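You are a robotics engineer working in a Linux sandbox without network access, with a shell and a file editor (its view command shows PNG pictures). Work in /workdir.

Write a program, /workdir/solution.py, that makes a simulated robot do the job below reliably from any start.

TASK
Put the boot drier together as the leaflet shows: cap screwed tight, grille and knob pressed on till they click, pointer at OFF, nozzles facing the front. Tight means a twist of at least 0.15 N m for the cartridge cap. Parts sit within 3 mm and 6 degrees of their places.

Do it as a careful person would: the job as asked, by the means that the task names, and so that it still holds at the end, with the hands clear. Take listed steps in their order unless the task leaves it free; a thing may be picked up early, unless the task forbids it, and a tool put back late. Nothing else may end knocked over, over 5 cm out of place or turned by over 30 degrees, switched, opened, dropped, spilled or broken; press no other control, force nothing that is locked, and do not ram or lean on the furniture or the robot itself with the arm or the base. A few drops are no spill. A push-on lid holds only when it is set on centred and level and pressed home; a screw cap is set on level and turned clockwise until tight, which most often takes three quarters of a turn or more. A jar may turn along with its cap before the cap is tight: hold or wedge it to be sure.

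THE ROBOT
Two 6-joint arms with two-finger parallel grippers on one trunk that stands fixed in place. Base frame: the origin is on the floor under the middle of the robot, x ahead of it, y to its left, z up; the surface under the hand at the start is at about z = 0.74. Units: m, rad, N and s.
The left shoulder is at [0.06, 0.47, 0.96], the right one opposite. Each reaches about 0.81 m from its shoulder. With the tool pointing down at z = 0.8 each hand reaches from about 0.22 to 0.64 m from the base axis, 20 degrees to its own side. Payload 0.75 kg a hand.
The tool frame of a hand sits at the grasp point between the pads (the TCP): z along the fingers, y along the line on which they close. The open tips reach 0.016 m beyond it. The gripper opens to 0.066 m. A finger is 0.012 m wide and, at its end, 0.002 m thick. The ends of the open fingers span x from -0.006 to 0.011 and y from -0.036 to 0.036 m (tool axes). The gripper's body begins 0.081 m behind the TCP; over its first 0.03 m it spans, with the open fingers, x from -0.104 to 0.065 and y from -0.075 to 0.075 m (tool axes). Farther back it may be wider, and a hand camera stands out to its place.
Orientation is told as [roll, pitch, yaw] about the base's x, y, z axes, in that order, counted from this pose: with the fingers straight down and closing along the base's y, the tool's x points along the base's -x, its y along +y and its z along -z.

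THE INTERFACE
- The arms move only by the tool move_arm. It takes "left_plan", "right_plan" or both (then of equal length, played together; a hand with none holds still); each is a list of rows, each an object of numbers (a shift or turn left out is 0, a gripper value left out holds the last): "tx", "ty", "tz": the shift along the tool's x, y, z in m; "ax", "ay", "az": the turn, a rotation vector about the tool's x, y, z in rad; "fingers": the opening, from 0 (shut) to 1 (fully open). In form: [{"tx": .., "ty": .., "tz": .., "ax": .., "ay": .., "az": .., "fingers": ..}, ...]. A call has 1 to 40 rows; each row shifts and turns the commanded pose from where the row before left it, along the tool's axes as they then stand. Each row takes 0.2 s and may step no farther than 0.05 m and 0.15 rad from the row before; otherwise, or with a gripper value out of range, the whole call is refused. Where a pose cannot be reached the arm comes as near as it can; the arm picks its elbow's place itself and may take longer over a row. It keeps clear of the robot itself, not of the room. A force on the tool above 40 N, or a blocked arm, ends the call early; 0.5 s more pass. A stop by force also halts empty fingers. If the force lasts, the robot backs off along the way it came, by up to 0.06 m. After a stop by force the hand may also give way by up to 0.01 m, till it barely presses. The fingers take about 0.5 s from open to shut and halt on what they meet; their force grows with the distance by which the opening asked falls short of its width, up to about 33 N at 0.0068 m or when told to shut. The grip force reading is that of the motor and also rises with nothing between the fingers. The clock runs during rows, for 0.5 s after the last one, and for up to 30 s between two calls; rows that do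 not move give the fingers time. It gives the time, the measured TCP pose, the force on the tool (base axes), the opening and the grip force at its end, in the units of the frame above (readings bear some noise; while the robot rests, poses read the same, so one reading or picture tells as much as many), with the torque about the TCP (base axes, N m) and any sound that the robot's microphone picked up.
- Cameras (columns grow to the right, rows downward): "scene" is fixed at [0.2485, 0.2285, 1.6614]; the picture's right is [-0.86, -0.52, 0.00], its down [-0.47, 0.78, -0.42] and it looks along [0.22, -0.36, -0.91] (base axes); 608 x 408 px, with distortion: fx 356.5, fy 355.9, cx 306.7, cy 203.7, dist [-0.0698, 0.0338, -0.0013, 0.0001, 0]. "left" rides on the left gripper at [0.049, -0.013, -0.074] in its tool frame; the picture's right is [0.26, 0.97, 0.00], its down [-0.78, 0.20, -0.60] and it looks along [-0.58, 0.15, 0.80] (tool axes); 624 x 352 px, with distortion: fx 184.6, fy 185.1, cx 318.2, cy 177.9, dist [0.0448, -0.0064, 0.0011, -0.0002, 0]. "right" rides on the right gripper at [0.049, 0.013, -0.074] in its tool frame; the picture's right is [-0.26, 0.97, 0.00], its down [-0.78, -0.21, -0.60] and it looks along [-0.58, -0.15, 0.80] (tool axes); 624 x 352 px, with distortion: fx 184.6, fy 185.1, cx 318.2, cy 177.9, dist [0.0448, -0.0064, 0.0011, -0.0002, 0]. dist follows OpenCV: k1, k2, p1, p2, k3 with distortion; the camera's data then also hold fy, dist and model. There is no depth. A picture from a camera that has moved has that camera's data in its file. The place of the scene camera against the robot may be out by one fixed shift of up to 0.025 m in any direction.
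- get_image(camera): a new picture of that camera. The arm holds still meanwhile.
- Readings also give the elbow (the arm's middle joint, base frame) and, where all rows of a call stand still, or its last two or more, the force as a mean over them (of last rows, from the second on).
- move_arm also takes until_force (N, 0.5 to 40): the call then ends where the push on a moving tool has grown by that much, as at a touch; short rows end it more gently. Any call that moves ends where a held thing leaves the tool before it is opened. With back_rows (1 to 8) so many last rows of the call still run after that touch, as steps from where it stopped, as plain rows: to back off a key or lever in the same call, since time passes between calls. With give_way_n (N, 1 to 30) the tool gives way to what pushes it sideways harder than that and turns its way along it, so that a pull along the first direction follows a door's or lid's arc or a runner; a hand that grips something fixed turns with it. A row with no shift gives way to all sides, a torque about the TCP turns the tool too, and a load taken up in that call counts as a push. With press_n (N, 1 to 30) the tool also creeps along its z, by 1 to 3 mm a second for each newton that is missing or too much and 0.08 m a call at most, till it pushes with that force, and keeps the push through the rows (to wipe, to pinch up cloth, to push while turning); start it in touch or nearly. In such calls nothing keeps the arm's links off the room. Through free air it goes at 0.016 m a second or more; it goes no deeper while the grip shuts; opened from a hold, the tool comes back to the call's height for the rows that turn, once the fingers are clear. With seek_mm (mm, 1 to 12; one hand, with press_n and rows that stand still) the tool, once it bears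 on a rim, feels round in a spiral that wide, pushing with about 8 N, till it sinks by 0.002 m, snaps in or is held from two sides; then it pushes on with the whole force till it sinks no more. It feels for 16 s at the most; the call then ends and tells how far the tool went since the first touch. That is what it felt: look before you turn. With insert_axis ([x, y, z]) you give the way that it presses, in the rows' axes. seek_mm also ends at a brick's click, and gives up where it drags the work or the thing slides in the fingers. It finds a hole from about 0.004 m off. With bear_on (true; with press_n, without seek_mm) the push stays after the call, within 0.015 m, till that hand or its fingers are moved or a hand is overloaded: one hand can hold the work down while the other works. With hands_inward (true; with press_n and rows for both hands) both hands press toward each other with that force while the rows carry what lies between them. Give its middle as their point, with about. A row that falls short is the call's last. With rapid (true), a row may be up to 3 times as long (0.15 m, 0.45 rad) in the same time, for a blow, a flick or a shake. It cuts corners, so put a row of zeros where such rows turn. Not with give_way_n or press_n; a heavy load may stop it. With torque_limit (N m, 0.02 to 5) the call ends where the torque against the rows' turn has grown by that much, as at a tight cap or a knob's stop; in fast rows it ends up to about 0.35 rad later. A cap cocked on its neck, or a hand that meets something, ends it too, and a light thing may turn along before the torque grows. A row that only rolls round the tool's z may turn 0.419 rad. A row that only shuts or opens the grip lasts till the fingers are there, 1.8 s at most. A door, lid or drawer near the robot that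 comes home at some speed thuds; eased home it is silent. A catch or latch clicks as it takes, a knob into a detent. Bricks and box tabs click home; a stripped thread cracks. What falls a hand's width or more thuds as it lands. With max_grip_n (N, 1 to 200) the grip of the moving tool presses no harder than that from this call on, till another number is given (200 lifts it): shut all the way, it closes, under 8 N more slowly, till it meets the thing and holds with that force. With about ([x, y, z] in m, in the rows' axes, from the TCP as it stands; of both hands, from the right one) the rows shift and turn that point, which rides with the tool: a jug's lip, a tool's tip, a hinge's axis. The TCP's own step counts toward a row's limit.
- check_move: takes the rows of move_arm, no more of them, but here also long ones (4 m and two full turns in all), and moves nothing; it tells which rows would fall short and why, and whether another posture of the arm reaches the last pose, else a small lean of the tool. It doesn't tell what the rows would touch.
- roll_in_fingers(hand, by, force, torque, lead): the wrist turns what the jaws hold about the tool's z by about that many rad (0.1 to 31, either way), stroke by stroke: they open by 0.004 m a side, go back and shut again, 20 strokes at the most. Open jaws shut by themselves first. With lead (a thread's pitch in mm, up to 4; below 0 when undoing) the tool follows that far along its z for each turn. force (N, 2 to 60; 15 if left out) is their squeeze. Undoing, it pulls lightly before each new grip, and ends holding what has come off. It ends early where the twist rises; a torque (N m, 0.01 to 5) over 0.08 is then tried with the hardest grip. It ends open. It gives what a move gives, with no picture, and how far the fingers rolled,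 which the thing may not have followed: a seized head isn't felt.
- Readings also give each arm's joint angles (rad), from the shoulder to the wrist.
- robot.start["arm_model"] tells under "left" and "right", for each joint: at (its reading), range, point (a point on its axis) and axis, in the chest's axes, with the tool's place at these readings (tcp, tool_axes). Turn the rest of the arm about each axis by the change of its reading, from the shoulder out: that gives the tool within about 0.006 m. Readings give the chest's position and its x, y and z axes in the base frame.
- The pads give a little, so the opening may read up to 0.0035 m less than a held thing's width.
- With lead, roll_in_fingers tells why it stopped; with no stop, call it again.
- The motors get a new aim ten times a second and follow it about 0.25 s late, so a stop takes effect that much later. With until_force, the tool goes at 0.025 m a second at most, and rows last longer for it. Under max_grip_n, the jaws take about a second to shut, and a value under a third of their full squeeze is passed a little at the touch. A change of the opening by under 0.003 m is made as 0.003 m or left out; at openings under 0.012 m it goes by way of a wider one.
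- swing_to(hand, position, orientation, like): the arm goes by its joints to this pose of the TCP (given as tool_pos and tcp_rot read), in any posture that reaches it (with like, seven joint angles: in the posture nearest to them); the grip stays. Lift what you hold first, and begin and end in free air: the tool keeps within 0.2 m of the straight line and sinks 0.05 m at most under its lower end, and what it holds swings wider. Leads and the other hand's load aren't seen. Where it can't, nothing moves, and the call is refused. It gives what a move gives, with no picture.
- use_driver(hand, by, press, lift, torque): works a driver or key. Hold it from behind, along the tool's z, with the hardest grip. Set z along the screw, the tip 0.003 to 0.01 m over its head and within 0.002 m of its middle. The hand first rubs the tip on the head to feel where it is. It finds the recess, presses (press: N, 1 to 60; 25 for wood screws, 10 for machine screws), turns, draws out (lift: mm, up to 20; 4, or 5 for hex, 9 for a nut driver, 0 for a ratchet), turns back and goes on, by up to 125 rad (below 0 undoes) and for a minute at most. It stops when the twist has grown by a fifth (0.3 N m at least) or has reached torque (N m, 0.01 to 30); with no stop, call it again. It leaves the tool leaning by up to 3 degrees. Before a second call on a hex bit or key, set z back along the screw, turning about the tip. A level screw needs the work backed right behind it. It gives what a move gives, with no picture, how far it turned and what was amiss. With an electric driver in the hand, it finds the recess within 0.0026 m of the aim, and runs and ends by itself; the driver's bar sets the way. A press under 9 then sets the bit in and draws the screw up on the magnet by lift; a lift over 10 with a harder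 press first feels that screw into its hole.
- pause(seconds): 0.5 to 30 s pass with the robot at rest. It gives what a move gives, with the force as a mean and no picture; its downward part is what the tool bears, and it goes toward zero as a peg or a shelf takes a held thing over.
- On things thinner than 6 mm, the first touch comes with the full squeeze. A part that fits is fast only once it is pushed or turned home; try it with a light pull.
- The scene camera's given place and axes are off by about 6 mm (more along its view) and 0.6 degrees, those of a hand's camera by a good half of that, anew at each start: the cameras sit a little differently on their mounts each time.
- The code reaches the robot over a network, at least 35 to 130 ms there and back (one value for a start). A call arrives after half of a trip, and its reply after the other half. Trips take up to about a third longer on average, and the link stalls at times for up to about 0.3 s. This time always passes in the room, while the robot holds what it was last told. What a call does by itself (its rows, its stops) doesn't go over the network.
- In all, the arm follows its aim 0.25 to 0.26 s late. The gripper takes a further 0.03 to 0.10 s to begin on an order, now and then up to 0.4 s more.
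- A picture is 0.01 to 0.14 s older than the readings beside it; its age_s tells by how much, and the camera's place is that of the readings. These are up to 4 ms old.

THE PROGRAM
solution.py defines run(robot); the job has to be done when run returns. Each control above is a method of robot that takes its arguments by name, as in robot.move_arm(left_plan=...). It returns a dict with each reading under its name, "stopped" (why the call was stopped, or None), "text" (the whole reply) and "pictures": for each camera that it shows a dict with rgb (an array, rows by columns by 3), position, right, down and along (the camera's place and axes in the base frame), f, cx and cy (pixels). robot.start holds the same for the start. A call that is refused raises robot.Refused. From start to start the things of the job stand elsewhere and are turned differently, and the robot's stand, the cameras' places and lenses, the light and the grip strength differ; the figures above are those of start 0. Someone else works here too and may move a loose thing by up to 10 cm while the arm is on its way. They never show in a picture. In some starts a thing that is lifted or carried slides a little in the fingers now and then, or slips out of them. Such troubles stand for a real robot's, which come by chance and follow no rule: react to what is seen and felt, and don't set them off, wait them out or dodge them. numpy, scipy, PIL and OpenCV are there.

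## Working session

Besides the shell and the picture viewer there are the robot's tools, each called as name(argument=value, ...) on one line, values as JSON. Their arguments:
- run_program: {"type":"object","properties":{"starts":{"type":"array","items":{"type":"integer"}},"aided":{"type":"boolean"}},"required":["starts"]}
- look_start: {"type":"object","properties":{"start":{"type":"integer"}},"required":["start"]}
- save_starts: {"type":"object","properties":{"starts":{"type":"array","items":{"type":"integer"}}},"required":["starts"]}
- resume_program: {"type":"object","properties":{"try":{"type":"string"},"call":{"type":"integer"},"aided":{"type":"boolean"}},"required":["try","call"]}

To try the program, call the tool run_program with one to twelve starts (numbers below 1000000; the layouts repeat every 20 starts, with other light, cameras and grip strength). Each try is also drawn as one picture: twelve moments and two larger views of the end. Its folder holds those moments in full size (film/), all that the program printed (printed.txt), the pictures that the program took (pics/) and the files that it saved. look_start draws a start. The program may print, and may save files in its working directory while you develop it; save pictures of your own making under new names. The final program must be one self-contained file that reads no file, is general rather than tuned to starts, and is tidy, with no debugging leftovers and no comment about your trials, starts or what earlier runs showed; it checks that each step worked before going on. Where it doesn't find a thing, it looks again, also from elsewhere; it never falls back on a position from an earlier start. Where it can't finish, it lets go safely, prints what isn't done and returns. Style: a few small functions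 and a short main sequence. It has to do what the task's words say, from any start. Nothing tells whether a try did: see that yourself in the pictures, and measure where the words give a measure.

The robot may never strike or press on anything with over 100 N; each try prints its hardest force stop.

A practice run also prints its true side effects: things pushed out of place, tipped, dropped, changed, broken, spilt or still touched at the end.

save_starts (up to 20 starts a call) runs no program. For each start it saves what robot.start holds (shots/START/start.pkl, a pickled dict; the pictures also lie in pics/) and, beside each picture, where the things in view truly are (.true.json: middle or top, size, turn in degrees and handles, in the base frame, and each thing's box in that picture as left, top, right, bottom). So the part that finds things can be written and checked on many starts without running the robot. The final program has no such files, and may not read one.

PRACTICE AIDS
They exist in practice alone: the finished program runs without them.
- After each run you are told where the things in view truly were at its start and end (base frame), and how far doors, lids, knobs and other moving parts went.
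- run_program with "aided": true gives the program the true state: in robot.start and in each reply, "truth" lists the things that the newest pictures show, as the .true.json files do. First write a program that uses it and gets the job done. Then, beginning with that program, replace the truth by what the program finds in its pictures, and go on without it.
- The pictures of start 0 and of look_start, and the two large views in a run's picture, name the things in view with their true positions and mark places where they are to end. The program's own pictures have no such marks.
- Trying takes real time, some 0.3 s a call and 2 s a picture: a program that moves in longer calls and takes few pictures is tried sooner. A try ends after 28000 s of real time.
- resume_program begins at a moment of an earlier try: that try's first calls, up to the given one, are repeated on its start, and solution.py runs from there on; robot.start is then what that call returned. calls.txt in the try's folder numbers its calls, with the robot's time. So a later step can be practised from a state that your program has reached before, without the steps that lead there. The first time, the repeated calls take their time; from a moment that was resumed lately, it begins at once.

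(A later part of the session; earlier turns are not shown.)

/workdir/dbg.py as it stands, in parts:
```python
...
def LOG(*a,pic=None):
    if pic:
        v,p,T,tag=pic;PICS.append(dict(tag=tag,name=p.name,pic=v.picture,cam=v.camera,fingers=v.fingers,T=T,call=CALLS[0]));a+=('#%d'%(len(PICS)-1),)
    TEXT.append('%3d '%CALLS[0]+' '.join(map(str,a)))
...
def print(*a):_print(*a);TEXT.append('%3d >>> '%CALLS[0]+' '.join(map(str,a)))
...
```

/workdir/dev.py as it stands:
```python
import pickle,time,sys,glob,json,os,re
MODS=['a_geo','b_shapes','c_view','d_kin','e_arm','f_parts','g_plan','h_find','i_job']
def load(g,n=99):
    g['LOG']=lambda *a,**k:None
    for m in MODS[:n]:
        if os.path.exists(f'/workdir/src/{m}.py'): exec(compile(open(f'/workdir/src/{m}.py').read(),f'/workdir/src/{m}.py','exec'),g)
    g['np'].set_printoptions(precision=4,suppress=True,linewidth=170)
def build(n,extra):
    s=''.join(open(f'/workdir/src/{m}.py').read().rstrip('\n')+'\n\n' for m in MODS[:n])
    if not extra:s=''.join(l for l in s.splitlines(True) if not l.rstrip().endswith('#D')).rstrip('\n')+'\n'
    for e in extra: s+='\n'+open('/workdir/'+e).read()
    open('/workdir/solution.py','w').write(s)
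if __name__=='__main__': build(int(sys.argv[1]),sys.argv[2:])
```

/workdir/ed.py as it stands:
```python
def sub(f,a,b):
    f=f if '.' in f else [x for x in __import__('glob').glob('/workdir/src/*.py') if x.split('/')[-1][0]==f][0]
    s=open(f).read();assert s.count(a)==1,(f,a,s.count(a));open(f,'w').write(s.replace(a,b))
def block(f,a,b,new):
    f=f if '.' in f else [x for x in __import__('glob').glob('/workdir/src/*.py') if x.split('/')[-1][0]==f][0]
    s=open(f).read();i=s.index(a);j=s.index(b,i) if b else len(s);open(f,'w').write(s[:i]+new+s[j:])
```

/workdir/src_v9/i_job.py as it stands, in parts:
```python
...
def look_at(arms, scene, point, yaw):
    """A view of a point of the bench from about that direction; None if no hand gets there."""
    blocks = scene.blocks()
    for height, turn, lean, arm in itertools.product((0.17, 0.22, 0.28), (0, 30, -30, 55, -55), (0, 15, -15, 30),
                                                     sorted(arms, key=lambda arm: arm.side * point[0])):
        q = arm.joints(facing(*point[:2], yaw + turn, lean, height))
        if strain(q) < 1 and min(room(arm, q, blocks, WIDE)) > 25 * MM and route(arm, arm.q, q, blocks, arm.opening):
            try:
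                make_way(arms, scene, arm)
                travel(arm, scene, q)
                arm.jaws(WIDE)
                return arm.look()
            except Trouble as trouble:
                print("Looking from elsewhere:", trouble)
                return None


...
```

```bash
cd /workdir && for s in 202 205 209; do echo "=== $s"; awk '/ knob (left|right) /{p=1} / air duct (left|right) /{p=0} p' runs/034_start$s/log.txt | grep -v -E 'arrive|   at |sight |settle' | cut -c1-200; done
```

```text
=== 202
197 knob right angle 15 w 32 h 10 aside 0 ahead 0 lean -22 open 48 cost 0.6 to [ 97.2 -44.   61.    0. ]
208    shut 30.8 of 31.5
211    held 0.49 133 [-0.3 -0.6 -0.6  0.2  0.2 -1. ] slid 0.60 137 [ 0.1 -0.8 -2.5 -0.   3.6  1.8] !SLID #41
211    drier 0.76 671 [-0.5  0.5  0.6  0.2  0.2 -0.1]
213    held 0.59 137 [ 0.  -0.   0.1 -0.  -0.  -0.2] slid 0.61 136 [ 0.  -0.   0.1  0.  -0.1 -0.3]  #42
213    drier 0.76 633 [-0.   0.9  0.2  0.3  0.5  0.1]
219    dip [-0.2 -0.4 -5.2] [1.9, 2.9, 3.6]
220    held 0.55 136 [-0.  -0.   0.1 -0.  -0.1  0.4] slid 0.55 137 [-0.  -0.   0.  -0.  -0.1  4.3]  #43
220    drier 0.73 557 [-0.9  0.5  1.4  0.1 -0.  -0.4]
220    askew 0.7 [0.6 0.1 2.7 0.2 0.3 0.7]
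221    press 6 [102.1 -41.5  85.4] [-2.9, -2.8, 13.0] False
223    held 0.58 137 [ 0.1  0.   0.1 -0.   0.2 -1.6] slid 0.59 138 [ 0.1 -0.  -0.1 -0.2  0.4  3.2]  #44
223    drier 0.73 543 [-0.8  0.5  1.1  0.1  0.1 -0.4]
223    askew -1.1 [ 0.5 -0.1 -1.7  0.1  0.7 -1.1]
224    press 12 [101.9 -41.3  85. ] [-6.1, -7.1, 16.0] False
227    on top right angle 30 w 0 h 28 aside 0 ahead 0 lean 0 open 0
229    drier 0.76 763 [ 0.1  0.5  0.3  0.1  0.3 -0.2]
229    after 0.69 105 [-0.3  0.1 -0.  -0.  -0.1  0.1] other 0.69 105 [-0.3  0.1  0.  -0.  -0.1 -0.7] #45
234    from [ 98.5 -43.  105.4]
235    press 14 [ 97.  -41.7  98.8] [-3.0, -3.6, 16.9] False
236    press 22 [ 97.  -41.7  98.8] [-1.5, -1.4, 25.3] False
237    press 30 [ 96.9 -41.6  98.7] [-4.0, -4.4, 34.6] False
239    shove [ 98.7 -42.6  98.9] [-3.7, -5.7, 28.2] False
242    drier 0.79 740 [-0.4  0.4  0.5 -0.   0.2 -0.3]
242    after 0.70 99 [ 0.2 -0.2  0.2 -0.2  0.2  2. ] other 0.72 95 [-0.  -0.5  1.1 -1.3  0.1 -0.7] #46
242 >>> Trying again: the knob doesn't click
242 knob right angle 180 w 32 h 10 aside 0 ahead 0 lean 0 open 48 cost 0.0 to [ 97.2 -44.   61.    0. ]
253    shut 30.8 of 31.5
256    held 0.60 148 [-0.1  0.  -0.5 -0.1  0.5  7.5] slid 0.63 145 [ 0.2  0.  -1.5 -0.2  1.   3.4]  #51
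256    drier 0.83 651 [ 1.6  0.6  1.1 -0.3 -0.1 -0.3]
258    held 0.69 147 [-0.1  0.1  0.4 -0.1 -0.1  3.9] slid 0.67 148 [-0.1  0.1  0.5 -0.1 -0.   3.1]  #52
258    drier 0.84 574 [ 1.5  0.6  1.1 -0.2 -0.1 -0.2]
260    dip [-0.1  0.2 -6.1] [0.7, 0.5, 3.7]
261    held 0.66 146 [ 0.2  0.  -0.3 -0.1 -0.3  2.8] slid 0.67 147 [ 0.2 -0.  -0.3 -0.  -0.5  3.5]  #53
261    drier 0.82 636 [ 1.4  0.5  0.6  0.  -0.  -0.3]
261    askew 2.4 [-0.2  0.1  3.1 -0.3  0.1  2.4]
263    held 0.64 147 [ 0.  -0.1 -0.   0.  -0.1  2.3] slid 0.65 148 [ 0.  -0.1 -0.1  0.1 -0.2  1. ]  #54
263    drier 0.82 646 [ 1.4  0.2  0.7 -0.  -0.1 -0.3]
263    askew 3.1 [-0.2 -0.2  2.1 -0.5  0.2  3.1]
265    held 0.65 147 [-0.   0.  -0.   0.   0.  -0.7] slid 0.66 146 [-0.   0.   0.1 -0.   0.   0.2]  #55
265    drier 0.84 655 [ 1.3  0.2  0.5  0.1 -0.  -0.2]
265    askew -0.8 [-0.1 -0.3  1.8 -0.6  0.1 -0.8]
266    press 6 [ 96.8 -42.8  85. ] [-4.7, -6.7, 12.2] False
268    held 0.65 147 [ 0.  -0.   0.  -0.1 -0.   0.3] slid 0.66 145 [ 0.2 -0.  -0.2  0.1 -0.3 -3. ]  #56
268    drier 0.85 657 [ 1.4  0.3  0.6  0.1 -0.1 -0.3]
268    askew -0.6 [-0.4  0.1  1.3 -0.4  0.3 -0.6]
269    press 12 [ 96.7 -42.6  84.8] [-1.8, -2.7, 17.1] False
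272    on top right angle 30 w 0 h 28 aside 0 ahead 0 lean 0 open 0
274    drier 0.76 760 [-0.1  0.4  0.5  0.   0.2 -0.4]
274    after 0.72 107 [ 0.  -0.1 -0.1 -0.1 -0.1  0.6] other 0.74 108 [ 0.1 -0.1 -0.3 -0.2 -0.3  0.9] #57
277    from [ 99.7 -42.2 104.7]
278    press 14 [ 98. -40.  99.] [-2.1, -2.2, 17.0] False
279    press 22 [ 97.9 -39.9  98.9] [-4.2, -3.4, 25.4] False
280    press 30 [ 97.8 -39.8  98.9] [-5.1, -6.7, 34.0] False
282    shove [100.1 -41.2  99.1] [-4.6, -5.0, 28.0] False
285    drier 0.79 760 [-0.2  0.3  0.6 -0.   0.1 -0.4]
285    after 0.70 98 [ 0.4 -0.2  0.4 -0.2  0.3  1.7] other 0.72 100 [ 0.2 -0.4  0.8 -1.1  0.8  1.2] #58
285 >>> Trying again: the knob doesn't click
285 knob right angle 195 w 32 h 10 aside 0 ahead 0 lean 0 open 48 cost 0.0 to [ 97.2 -44.   61.    0. ]
297    shut 30.8 of 31.5
300    held 0.73 156 [-0.4  0.  -0.6 -0.3  0.2  0.8] slid 0.73 152 [-0.4 -0.1 -0.8 -0.5  0.4  0.7]  #63
300    drier 0.83 593 [ 1.7  0.8  0.3  0.1 -0.  -0.2]
302    held 0.73 155 [ 0.   0.   0.1 -0.1  0.1 -0.5] slid 0.74 153 [ 0.   0.   0.2 -0.1  0.1 -0.5]  #64
302    drier 0.82 659 [ 1.6  0.8  0.6 -0.1 -0.  -0.3]
304    dip [ 0.6 -0.5 -5.4] [2.4, 1.8, 4.9]
305    held 0.80 156 [-0.1  0.1  0.3 -0.2 -0.3 -0.3] slid 0.80 155 [-0.1  0.   0.4 -0.3 -0.5 -0.4]  #65
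305    drier 0.80 680 [ 1.7  0.6  0.5  0.1  0.  -0.3]
305    askew -0.1 [ 0.6 -0.4  4.1 -0.1  0.3 -0.1]
306    press 6 [ 96.3 -43.4  85.5] [0.0, -1.6, 11.7] False
308    held 0.82 152 [ 0.1 -0.  -0.1 -0.1  0.3 -0.1] slid 0.82 152 [ 0.1 -0.  -0.1 -0.1  0.4 -0.1]  #66
308    drier 0.78 693 [ 1.6  0.6  0.5  0.1 -0.  -0.3]
308    askew -0.1 [ 0.3 -0.2  1.5  0.1  0.1 -0.1]
309    press 12 [ 96.1 -43.3  85.3] [-1.9, -3.5, 17.1] False
312    on top right angle 30 w 0 h 28 aside 0 ahead 0 lean 0 open 0
314    drier 0.78 748 [-0.1  0.6  0.5  0.1  0.3 -0.3]
314    after 0.79 111 [-0.9 -0.1 -0.4  0.  -0.  -1.7] other 0.82 108 [-0.8 -0.1 -1.1 -0.1  0.3 -2. ] #67
317    from [ 97.7 -43.6 104.3]
318       [move_arm] heard: snap
318    press 14 [ 97.4 -42.8  98.3] [-1.4, -3.5, 16.6] True
322    drier 0.80 739 [-0.3 -0.   0.4  0.  -0.1 -0.6]
322    after 0.81 97 [ 0.2  0.2  0.  -0.2  0.3 -0.7] other 0.84 97 [ 0.3  0.2 -1.2 -0.7  1.2 -0.3] #68
=== 205
183 knob right angle 210 w 32 h 10 aside 0 ahead 0 lean -8 open 48 cost 0.1 to [ 97.2 -44.   61.    0. ]
194    shut 30.1 of 31.5
197    held 0.77 160 [-0.3  0.1  0.   0.2  0.5 -0.5] slid 0.77 162 [-0.3  0.1  0.   0.2  0.8 -0.8]  #40
197    drier 0.85 574 [-0.2  1.5  0.3 -0.4 -0.1 -0. ]
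199    held 0.76 158 [ 0.   0.   0.2  0.   0.4 -0.5] slid 0.75 160 [ 0.1  0.   0.1 -0.   0.7 -0.5]  #41
199    drier 0.83 580 [-0.1  1.5  0.  -0.4 -0.  -0.1]
201    dip [ 0.4  1.3 -0.6] [2.2, 3.8, 17.0]
202       [move_arm] the right tool went since the first touch: [-0.0007, 0.0008, -0.0072] / stopped in row 3 (right hand): it sank and bears again, or is held from two sides; the commanded pose is no
202    seek [-0.4  0.4 -7.7]
203    held 0.79 160 [-0.1  0.1  0.  -0.2  0.5 -0.4] slid 0.80 160 [-0.1  0.  -0.1 -0.4  0.6 -0.3]  #42
203    drier 0.82 604 [-0.1  1.7  0.1 -0.3  0.  -0.1]
203    askew -0.6 [-0.2  0.3  1.2  0.6 -0.3 -0.6]
204    press 6 [ 94.  -43.5  84.4] [-2.1, -2.4, 11.3] False
206    held 0.79 162 [-0.   0.   0.1 -0.1  0.2 -0.2] slid 0.79 162 [-0.   0.   0.1 -0.1  0.4 -0.4]  #43
206    drier 0.83 604 [-0.1  1.8  0.1 -0.2 -0.  -0.1]
206    askew -0.8 [-0.2  0.3  1.3  0.8 -0.4 -0.8]
207    press 12 [ 93.6 -43.5  83.9] [-4.7, -4.9, 16.5] False
210    on top right angle 30 w 0 h 28 aside 0 ahead 0 lean 0 open 0
212    drier 0.77 600 [-1.3  1.   0.5 -0.4 -0.3 -0.3]
212    after 0.83 110 [ 0.2 -0.5 -0.4  0.1  0.3 -6.6] other 0.87 112 [ 0.2 -0.5 -0.9  0.3  0.7 -6.9] #44
214    drier 0.81 580 [-1.   0.8  0.3 -0.3 -0.4 -0.3]
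214    after 0.84 101 [ 0.2 -0.6 -0.2  0.1  0.3 -6.1] other 0.88 100 [ 0.2 -0.6 -1.1  0.   0.8 -6.6] #45
214 >>> Trying again: the knob doesn't sit right for pressing
214 knob right angle 180 w 32 h 10 aside 0 ahead 0 lean 0 open 48 cost 0.0 to [ 97.2 -44.   61.    0. ]
225    shut 29.5 of 31.5
228    held 0.78 149 [ 0.3  0.1 -0.4 -0.2  0.5  0.2] slid 0.72 146 [ 0.9 -0.1 -1.5 -0.1  4.9 -5. ]  #50
228    drier 0.76 644 [ 0.2  1.7  1.3 -0.8 -0.   0. ]
230    held 0.77 150 [-0.  -0.  -0.   0.  -0.1 -0.2] slid 0.76 150 [-0.   0.   0.   0.  -0.2 -0.2]  #51
230    drier 0.80 623 [ 0.   1.2  1.  -0.8 -0.   0.1]
233    dip [-0.5  1.1 -1.4] [0.6, -0.9, 12.2]
234       [move_arm] the right tool went since the first touch: [-0.0007, -0.0003, -0.0075] / stopped in row 3 (right hand): it sank and bears again, or is held from two sides; the commanded pose is n
234    seek [-0.5  0.4 -8.8]
235    held 0.82 151 [-0.   0.   0.3 -0.2 -0.2 -0.6] slid 0.82 152 [-0.   0.   0.4 -0.2 -0.3 -0.6]  #52
235    drier 0.76 717 [-0.1  1.7  0.1 -0.3  0.2  0. ]
235    askew -0.6 [-0.4 -0.2  1.4  0.2  0.9 -0.6]
236    press 6 [ 95.9 -42.2  85.4] [-1.1, -2.4, 13.8] False
238    held 0.82 152 [-0.  -0.   0.  -0.   0.1  0. ] slid 0.83 151 [ 0.  -0.  -0.  -0.   0.1  0. ]  #53
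238    drier 0.76 717 [-0.2  1.8 -0.  -0.2  0.2  0.1]
238    askew -0.7 [-0.4 -0.2  1.5  0.2  0.9 -0.7]
239    press 12 [ 95.8 -42.2  85.2] [-3.6, -4.6, 16.2] False
242    on top right angle 30 w 0 h 28 aside 0 ahead 0 lean 0 open 0
244    drier 0.78 573 [-1.2  1.2  0.4 -0.4 -0.4 -0.3]
244    after 0.81 115 [ 0.5 -0.3 -0.2  0.1  0.3 -0.8] other 0.83 113 [ 0.6 -0.2 -1.2  0.2  0.9 -0.5] #54
247    from [ 98.5 -40.9 104.6]
248       [move_arm] heard: snap
248    press 14 [ 97.8 -40.2  97.5] [-1.9, -1.2, 20.3] True
252    drier 0.81 562 [-0.7  1.3  0.4 -0.4 -0.1 -0.1]
252    after 0.88 103 [-0.  -0.3 -0.1  0.1  0.2 -1.7] other 0.89 103 [-0.1 -0.3 -0.3  0.1  0.5 -1.5] #55
=== 209
185 knob right angle 120 w 32 h 10 aside 0 ahead 0 lean 8 open 48 cost 0.1 to [ 97.2 -44.   61.    0. ]
196    shut 30.8 of 31.5
199    held 0.75 145 [ 1.6  0.   1.5 -0.  -0.4 -0.7] slid 0.74 143 [ 1.5  0.   1.8 -0.  -0.6  0. ]  #39
199    drier 0.74 372 [-1.1  2.3  0.7 -0.4  0.1 -0.1]
201    held 0.77 143 [ 0.   0.   0.  -0.2  0.   0.1] slid 0.77 143 [ 0.   0.  -0.  -0.2 -0.  -0. ]  #40
201    drier 0.79 354 [-0.6  3.6 -0.6 -0.2  0.4 -0. ]
206    dip [-1.6  0.8 -1.4] [2.7, 5.3, 10.8]
207       [move_arm] the right tool went since the first touch: [-0.0011, -0.0007, -0.0063] / stopped in row 3 (right hand): it sank and bears again, or is held from two sides; the commanded pose is n
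207    seek [-1.3 -0.5 -7.7]
208    held 0.59 141 [-0.6  0.1  0.6 -0.3  0.3  3.7] slid 0.80 144 [-0.5  0.   0.9  0.1  4.8  2.5] !SLID #41
208    drier 0.86 294 [-1.3  3.5 -0.2 -0.4  0.4 -0.1]
208    askew 2.4 [ 0.1 -1.6  1.8 -3.5 -1.7  2.3]
210    held 0.81 143 [-0.  -0.   0.  -0.  -0.   0.4] slid 0.81 144 [ 0.  -0.   0.  -0.  -0.1  0.1]  #42
210    drier 0.84 291 [-1.2  3.5 -0.4 -0.3  0.5 -0.1]
210    askew 0.4 [-0.2 -1.7  2.5 -3.3 -1.8  0.4]
211    press 6 [ 94.6 -39.8  85.5] [-0.8, -0.2, 12.0] False
213    held 0.78 141 [-0.1  0.   0.1  0.1 -0.2  0.6] slid 0.79 143 [-0.1  0.   0.1  0.2 -0.2  0.6]  #43
213    drier 0.84 288 [-1.4  3.7 -0.7 -0.3  0.6 -0.1]
213    askew 1.0 [-0.3 -1.9  2.3 -3.3 -1.5  1. ]
214    press 12 [ 94.  -38.   84.5] [-4.3, -5.8, 14.6] False
217    on top right angle 105 w 0 h 28 aside 0 ahead 0 lean 8 open 0
219    drier 0.68 712 [-1.2  2.   0.4 -0.2 -0.  -0.3]
219    after 0.80 103 [ 0.1 -0.7 -0.4  0.1 -0.1  2.9] other 0.85 102 [ 0.1 -0.6 -0.7  0.2 -0.3  8.5] #44
221    drier 0.75 710 [-1.3  1.5  0.  -0.2  0.1 -0.3]
221    after 0.82 94 [ 0.1 -0.5 -0.2  0.2 -0.   4.2] other 0.84 95 [ 0.2 -0.8  0.9  0.4 -0.4  9.1] #45
221 >>> Trying again: the knob doesn't sit right for pressing
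221 knob right angle 180 w 32 h 10 aside 0 ahead 0 lean 8 open 48 cost 0.1 to [ 97.2 -44.   61.    0. ]
233    shut 29.6 of 31.5
236    held 0.75 141 [ 0.8  0.  -0.8 -0.   0.2  0.2] slid 0.77 140 [ 1.  -0.  -1.  -0.2  0.8 -0.5]  #50
236    drier 0.83 551 [-1.1  1.9  0.  -0.1 -0.  -0.2]
238    held 0.81 137 [ 0.1 -0.  -0.  -0.2  0.2 -0.6] slid 0.75 137 [ 0.3  0.   0.  -0.2  4.3 -5.4]  #51
238    drier 0.81 579 [-1.2  2.2 -0.1 -0.2  0.  -0.1]
243    dip [ 0.2 -0.3 -5.6] [-0.4, 2.0, 3.3]
244    held 0.84 140 [-0.2  0.1  0.4 -0.1 -0.6 -0.2] slid 0.85 141 [-0.3  0.1  0.6  0.  -0.9 -0.3]  #52
244    drier 0.77 618 [-1.2  2.1  0.5 -0.3  0.  -0.1]
244    askew -0.2 [ 0.3 -0.3  3.3  0.   0.7 -0.2]
245    press 6 [ 95.9 -41.1  83.9] [-1.0, -0.4, 11.7] False
247    held 0.81 141 [ 0.  -0.   0.  -0.1 -0.2 -0.2] slid 0.82 139 [ 0.1  0.  -0.1 -0.2 -0.3 -0.1]  #53
247    drier 0.78 616 [-1.3  2.4  0.3 -0.4  0.  -0.1]
247    askew -0.6 [-0.3  0.   1.   0.2  1.2 -0.6]
248    press 12 [ 95.9 -41.   83.8] [-0.9, -0.7, 16.5] False
251    on top right angle 105 w 0 h 28 aside 0 ahead 0 lean 8 open 0
253    drier 0.69 637 [-1.2  2.   0.4 -0.3 -0.  -0.3]
253    after 0.85 106 [-0.1 -0.7 -0.5  0.1 -0.1  1.2] other 0.87 106 [-0.1 -0.6 -0.9  0.1 -0.3  0.6] #54
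259    from [ 96.  -41.6 106.4]
260       [move_arm] heard: snap
260    press 14 [ 95.3 -41.2  98.3] [0.4, 0.7, 19.2] True
264    drier 0.76 781 [-1.2  1.1  0.4 -0.1 -0.  -0.3]
264    after 0.90 96 [ 0.1 -0.2  0.1  0.1 -0.1  1. ] other 0.90 98 [ 0.1  0.1 -0.7  0.1 -0.2  0.7] #55
```

```bash
cd /workdir && for s in 201 207; do echo "=== $s"; grep -n -i -B8 -A6 -E 'force on the tool|stopped|above 40' runs/034_start$s/log.txt | grep -v arrive | cut -c1-260 | head -70; done
```

```text
=== 201
56- 46    drier 0.83 716 [-0.3 -0.2  0.5 -0.  -0.1 -0. ]
57- 48    held 0.70 331 [-0.1  0.  -0.  -0.  -0.1  0. ] slid 0.74 329 [ 0.6 -0.1 -0.8  0.   3.4 -0.1]  #5
58- 48    drier 0.82 691 [-0.5 -0.1  0.6  0.  -0.1  0.1]
59- 49     settle [0.5 2.3 0.1]
60- 50     settle [-0.7 -3.1 -3.7]
61- 51     settle [2.3 0.9 2. ]
62- 52     settle [0.6 1.7 0.5]
63- 54    dip [ 1.   0.8 -1.8] [-9.9, 11.7, 0.8]
64: 55       [move_arm] the left tool went since the first touch: [0.0005, -0.0001, 0.0001] / stopped in row 3 (left hand): the force on the tool passed its limit at 40 N (the readings are from after the stop); the commanded pose is now the measured one
65- 55    seek [ 1.5  2.  -2.1]
66- 57    held 0.71 330 [ 0.   0.   0.2  0.  -0.2 -0. ] slid 0.71 330 [ 0.  -0.   0.2  0.1 -0.2 -0. ]  #6
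67- 57    drier 0.84 709 [-0.3 -0.4  0.3 -0.1 -0.1  0. ]
68- 58     settle [1.  1.  5.3]
69- 59     settle [1.2 1.2 3.6]
70- 60     settle [-0.4 -0.1 -2.9]
--
167-161     settle [ 0.6 -0.5  0.6]
168-163    stroke 3.13 [-96.2 -39.8  89.6] [-0.85, -0.38, 0.13] [-5.8, 3.8, -0.3] 39.2
170-166     settle [0.5 0.3 1.7]
171-168    stroke 3.13 [-96.1 -40.1  91.1] [0.0, -0.07, 0.07] [-1.9, -1.3, 11.1] 39.2
173-171     settle [-0.1  1.3  0.9]
174:173       [move_arm] stopped in row 20 (left hand): the torque grew by the amount asked; the commanded pose is now the measured one
175-173    stroke 1.60 [-95.1 -39.1  91.2] [-0.13, -0.04, -0.05] [-0.1, -0.6, 0.7] 39.4
177-176     settle [3.1 1.9 2.1]
178-177     settle [ 0.2 -0.8  0.9]
179:179       [move_arm] stopped in row 3 (left hand): the torque grew by the amount asked; the commanded pose is now the measured one
180-179    stroke 0.03 [-97.9 -40.1  90.2] [-0.23, 0.11, -0.27] [1.1, -0.4, 0.9] 40.3
181-182    drier 0.92 621 [-0.1 -0.1  0.  -0.1 -0.1 -0.1]
182-182    after 0.89 96 [-0.1  0.1  0.2  0.1  0.3  0. ] other 0.89 97 [-0.3  0.1  0.7  0.2  0.6 -0. ] #35
183-182 drip catcher right angle 180 w 50 h 13 aside 0 ahead 0 lean 8 open 66 cost 0.2 to [  0.  -40.   53.5   0. ]
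--
264-265    shut 27.1 of 27.5
266-268    held 0.64 340 [ 1.3 -0.1 -2.  -0.2  0.6  0.3] slid 0.69 341 [-0.6 -0.  -2.5 -0.3 -0.2 -0. ]  #57
267-268    drier 0.81 399 [-0.9  0.   0.9  0.1  0.1  0.1]
268-270    held 0.62 340 [ 0.1 -0.  -0.3 -0.   0.   0. ] slid 0.69 342 [-1.9  0.1 -0.6 -0.1 -0.8 -0.3] !SLID #58
269-270    drier 0.81 391 [ 0.4  0.  -0.4  0.1  0.  -0.1]
270-271     settle [0.2 0.5 3. ]
271-272    dip [2.5 3.1 1.3] [3.2, -2.5, 16.2]
272:273       [move_arm] the left tool went since the first touch: [-0.0027, 0.0022, -0.026] / stopped in row 3 (left hand): it sank and bears again, or is held from two sides; the commanded pose is now the measured one
273-273    seek [  0.5   1.7 -24.6]
274-274    lower 1.1 [6.3, -5.0, 15.0]
275-277    drier 0.84 579 [-0.3  0.1  0.8  0.2  0.2  0.1]
276-277    after 0.74 261 [ 0.2 -0.3 -0.2 -0.6 -0.  -0.1] other 0.75 261 [ 0.3 -0.5 -0.4 -0.6 -0.  -0.1] #59
277-277 air duct right angle 0 w 36 h 110 aside 0 ahead 0 lean 8 open 52 cost 0.1 to [ 80.   40.1  34.  180. ]
=== 207
98- 90    drier 0.71 468 [ 1.   2.5  1.4  0.2 -0.2 -0.3]
99- 92    held 0.88 662 [-0.1 -0.   0.1  0.1  0.1  0. ] slid 0.88 662 [-0.1 -0.   0.1  0.1  0.1  0.1]  #18
100- 92    drier 0.57 457 [ 2.   3.   1.  -0.1  0.1 -0.1]
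101- 93     settle [ 1.5 -0.8  1.4]
102- 94     settle [ 1.7 -0.7 -3.3]
103- 95     settle [-0.4 -1.4 -4.9]
104- 96     settle [ 2.  -1.1 -1.3]
105- 98    dip [-1.9  2.  -1.2] [-7.1, -5.1, 5.4]
106: 99       [move_arm] the right tool went since the first touch: [-0.0013, -0.0021, -0.0066] / stopped in row 3 (right hand): it sank and bears again, or is held from two sides; the commanded pose is now the measured one
107- 99    seek [ 0.1  0.9 -7.5]
108-100    held 0.51 664 [-2.   0.7  1.4  0.5 -2.1  0.1] slid 0.85 675 [1.1 0.  5.1 0.4 1.1 0.1] !SLID #19
109-100    drier 0.63 417 [-0.6  3.4  0.7 -0.1  0.   0.1]
110-100    askew 0.0 [-1.7 -0.4  5.   0.3  0.   0. ]
111-101    press 14 [ 0.7 46.  82.1] [-8.3, -8.7, 18.7] False
112-102    press 22 [-0.  45.6 81.7] [-7.7, -9.6, 23.2] False
113:103       [move_arm] stopped in row 6 (right hand): the force on the tool passed its limit at 46 N (the readings are from after the stop); the commanded pose is now the measured one
114-103    press 30 [-0.3 45.1 82. ] [-8.0, -6.3, 0.4] False
115-106    on top right angle 315 w 0 h 23 aside 0 ahead 0 lean 8 open 0
117-108    drier 0.84 683 [-0.   2.3  1.1 -0.1 -0.2 -0.3]
118-108    after 0.89 444 [-0.3  0.3  0.9 -0.4 -0.1  1.9] other 0.90 447 [-0.3  0.3  1.  -0.5 -0.1  1.9] #20
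119-110     settle [-3.2  3.2  6. ]
--
183-177     settle [-0.4 -0.1 -1.5]
184-179    stroke 3.13 [-98.  -39.5  89.1] [0.09, -0.34, 0.09] [1.1, -3.9, 8.5] 39.2
186-182     settle [-1.1 -2.  -0.5]
187-183     settle [0.1 0.9 1.1]
188-185    stroke 3.13 [-97.7 -39.   91.9] [-0.02, 0.02, 0.05] [-3.3, 0.1, 2.5] 39.2
190-188     settle [ 0.2 -0.6  0.6]
191:190       [move_arm] stopped in row 20 (left hand): the torque grew by the amount asked; the commanded pose is now the measured one
192-190    stroke 1.55 [-99.8 -38.3  92.3] [-0.26, -0.2, -0.06] [-10.0, 12.6, -2.4] 39.2
194-193     settle [ 1.6 -0.3  5.8]
195-194     settle [ 1.3 -1.1 -1.4]
196-195     settle [-1.4  0.3 -0.6]
197:197       [move_arm] stopped in row 3 (left hand): the torque grew by the amount asked; the commanded pose is now the measured one
198-197    stroke 0.04 [-100.2  -38.8   91.6] [-0.33, -0.13, -0.28] [-6.8, 8.3, -1.5] 39.5
199-200    drier 0.84 541 [-2.1  1.9  1.3 -0.1 -0.  -0.2]
200-200    after 0.91 92 [0.1 0.2 0.4 0.1 0.1 0. ] other 0.92 93 [ 0.   0.3  0.7  0.3  0.3 -0. ] #35
201-200 drip catcher right angle 180 w 50 h 13 aside -12 ahead 0 lean 8 open 66 cost 0.6 to [  0.  -40.   53.5   0. ]
--
216-215    drier 0.74 699 [-0.2  3.5  0.3  0.  -0.2 -0.1]
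217-217    held 0.59 575 [-0.1  0.1  0.  -0.3 -0.3  0.1] slid 0.59 575 [-0.1  0.1  0.  -0.4 -0.3  0. ]  #41
218-217    drier 0.71 693 [-0.3  3.5  0.9 -0.1 -0.3 -0.2]
219-218     settle [-2.5 -2.5  0.9]
220-219     settle [1.1 2.3 0.2]
221-220     settle [ 1.5  0.1 -3.2]
222-221     settle [ 1.3  1.6 -0.5]
223-223    dip [-1.   1.3  0.2] [-7.5, -7.9, 6.0]
224:224       [move_arm] the right tool went since the first touch: [-0.001, 0.001, -0.0013] / stopped in row 3 (right hand): it sank and bears again, or is held from two sides; the commanded pose is now the measured one
225-224    seek [-2.2  0.8 -1.2]
226-226    held 0.57 582 [-0.1  0.   0.3 -0.3 -1.6 -0. ] slid 0.58 582 [-0.1  0.   0.3 -0.3 -1.6  0. ]  #42
227-226    drier 0.71 713 [-0.4  3.6  0.9 -0.  -0.3 -0.3]
228-227     settle [-2.8  1.1  8.8]
229-228     settle [ 0.7  0.4 -0.5]
230-229    dip [ 0.6  0.3 -4.5] [-0.7, 0.5, 5.1]
--
250-249    drier 0.69 704 [-0.1  4.   2.5 -0.8 -0.1 -0.2]
251-251    held 0.69 157 [-0.1  0.1  1.1  0.   0.1 -1.8] slid 0.68 158 [-0.2  0.1  1.4  0.1 -0.1 -2.1]  #50
252-251    drier 0.67 737 [ 0.1  3.4  2.3 -0.4 -0.2 -0.1]
253-252     settle [-0.2  1.4  0.7]
254-253     settle [-2.3 -0.2 -2.1]
255-254     settle [-0.6  0.5  0.2]
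256-255     settle [ 0.8 -1.8  0.2]
257-257    dip [-2.4  0.5  1.1] [-1.5, -0.8, 15.6]
258:258       [move_arm] the right tool went since the first touch: [0.0003, -0.0023, -0.0089] / stopped in row 3 (right hand): it sank and bears again, or is held from two sides; the commanded pose is now the measured one
259-258    seek [ 0.1  0.7 -8.1]
260-259    held 0.74 158 [-0.   0.1  0.3  0.1  0.1  0.1] slid 0.76 158 [0.  0.1 0.2 0.1 0.2 0.1]  #51
261-259    drier 0.66 730 [ 0.1  3.8  1.8 -0.2 -0.1 -0. ]
262-259    askew -0.2 [ 0.1  0.1  1.6  0.1  0.3 -0.2]
263-260    press 6 [ 92.9 -39.8  85.4] [-1.2, 0.2, 12.5] False
264-262    held 0.78 158 [ 0.   0.  -0.1 -0.   0.2  0. ] slid 0.78 158 [ 0.  -0.  -0.  -0.1  0.1 -0.1]  #52
```

```bash
cd /workdir && cat > e36.py <<'EOF'
from ed import *
sub('i','''    except Trouble as trouble:
        print("Stopped:", trouble)
''','''    except (Trouble, ValueError) as trouble:  # ValueError: a fit without a solution
        print("Stopped:", trouble)
        LOG(__import__('traceback').format_exc())  #D
''')
EOF
python3 e36.py && python3 -c "
import numpy as np; print(np.__version__, issubclass(np.linalg.LinAlgError, ValueError))"; python3 dev.py 9 dbg.py; rm -rf runs/00* runs/01* runs/02[0-4]*; du -sh runs
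```

```text
2.3.5 True
6.6G	runs
```

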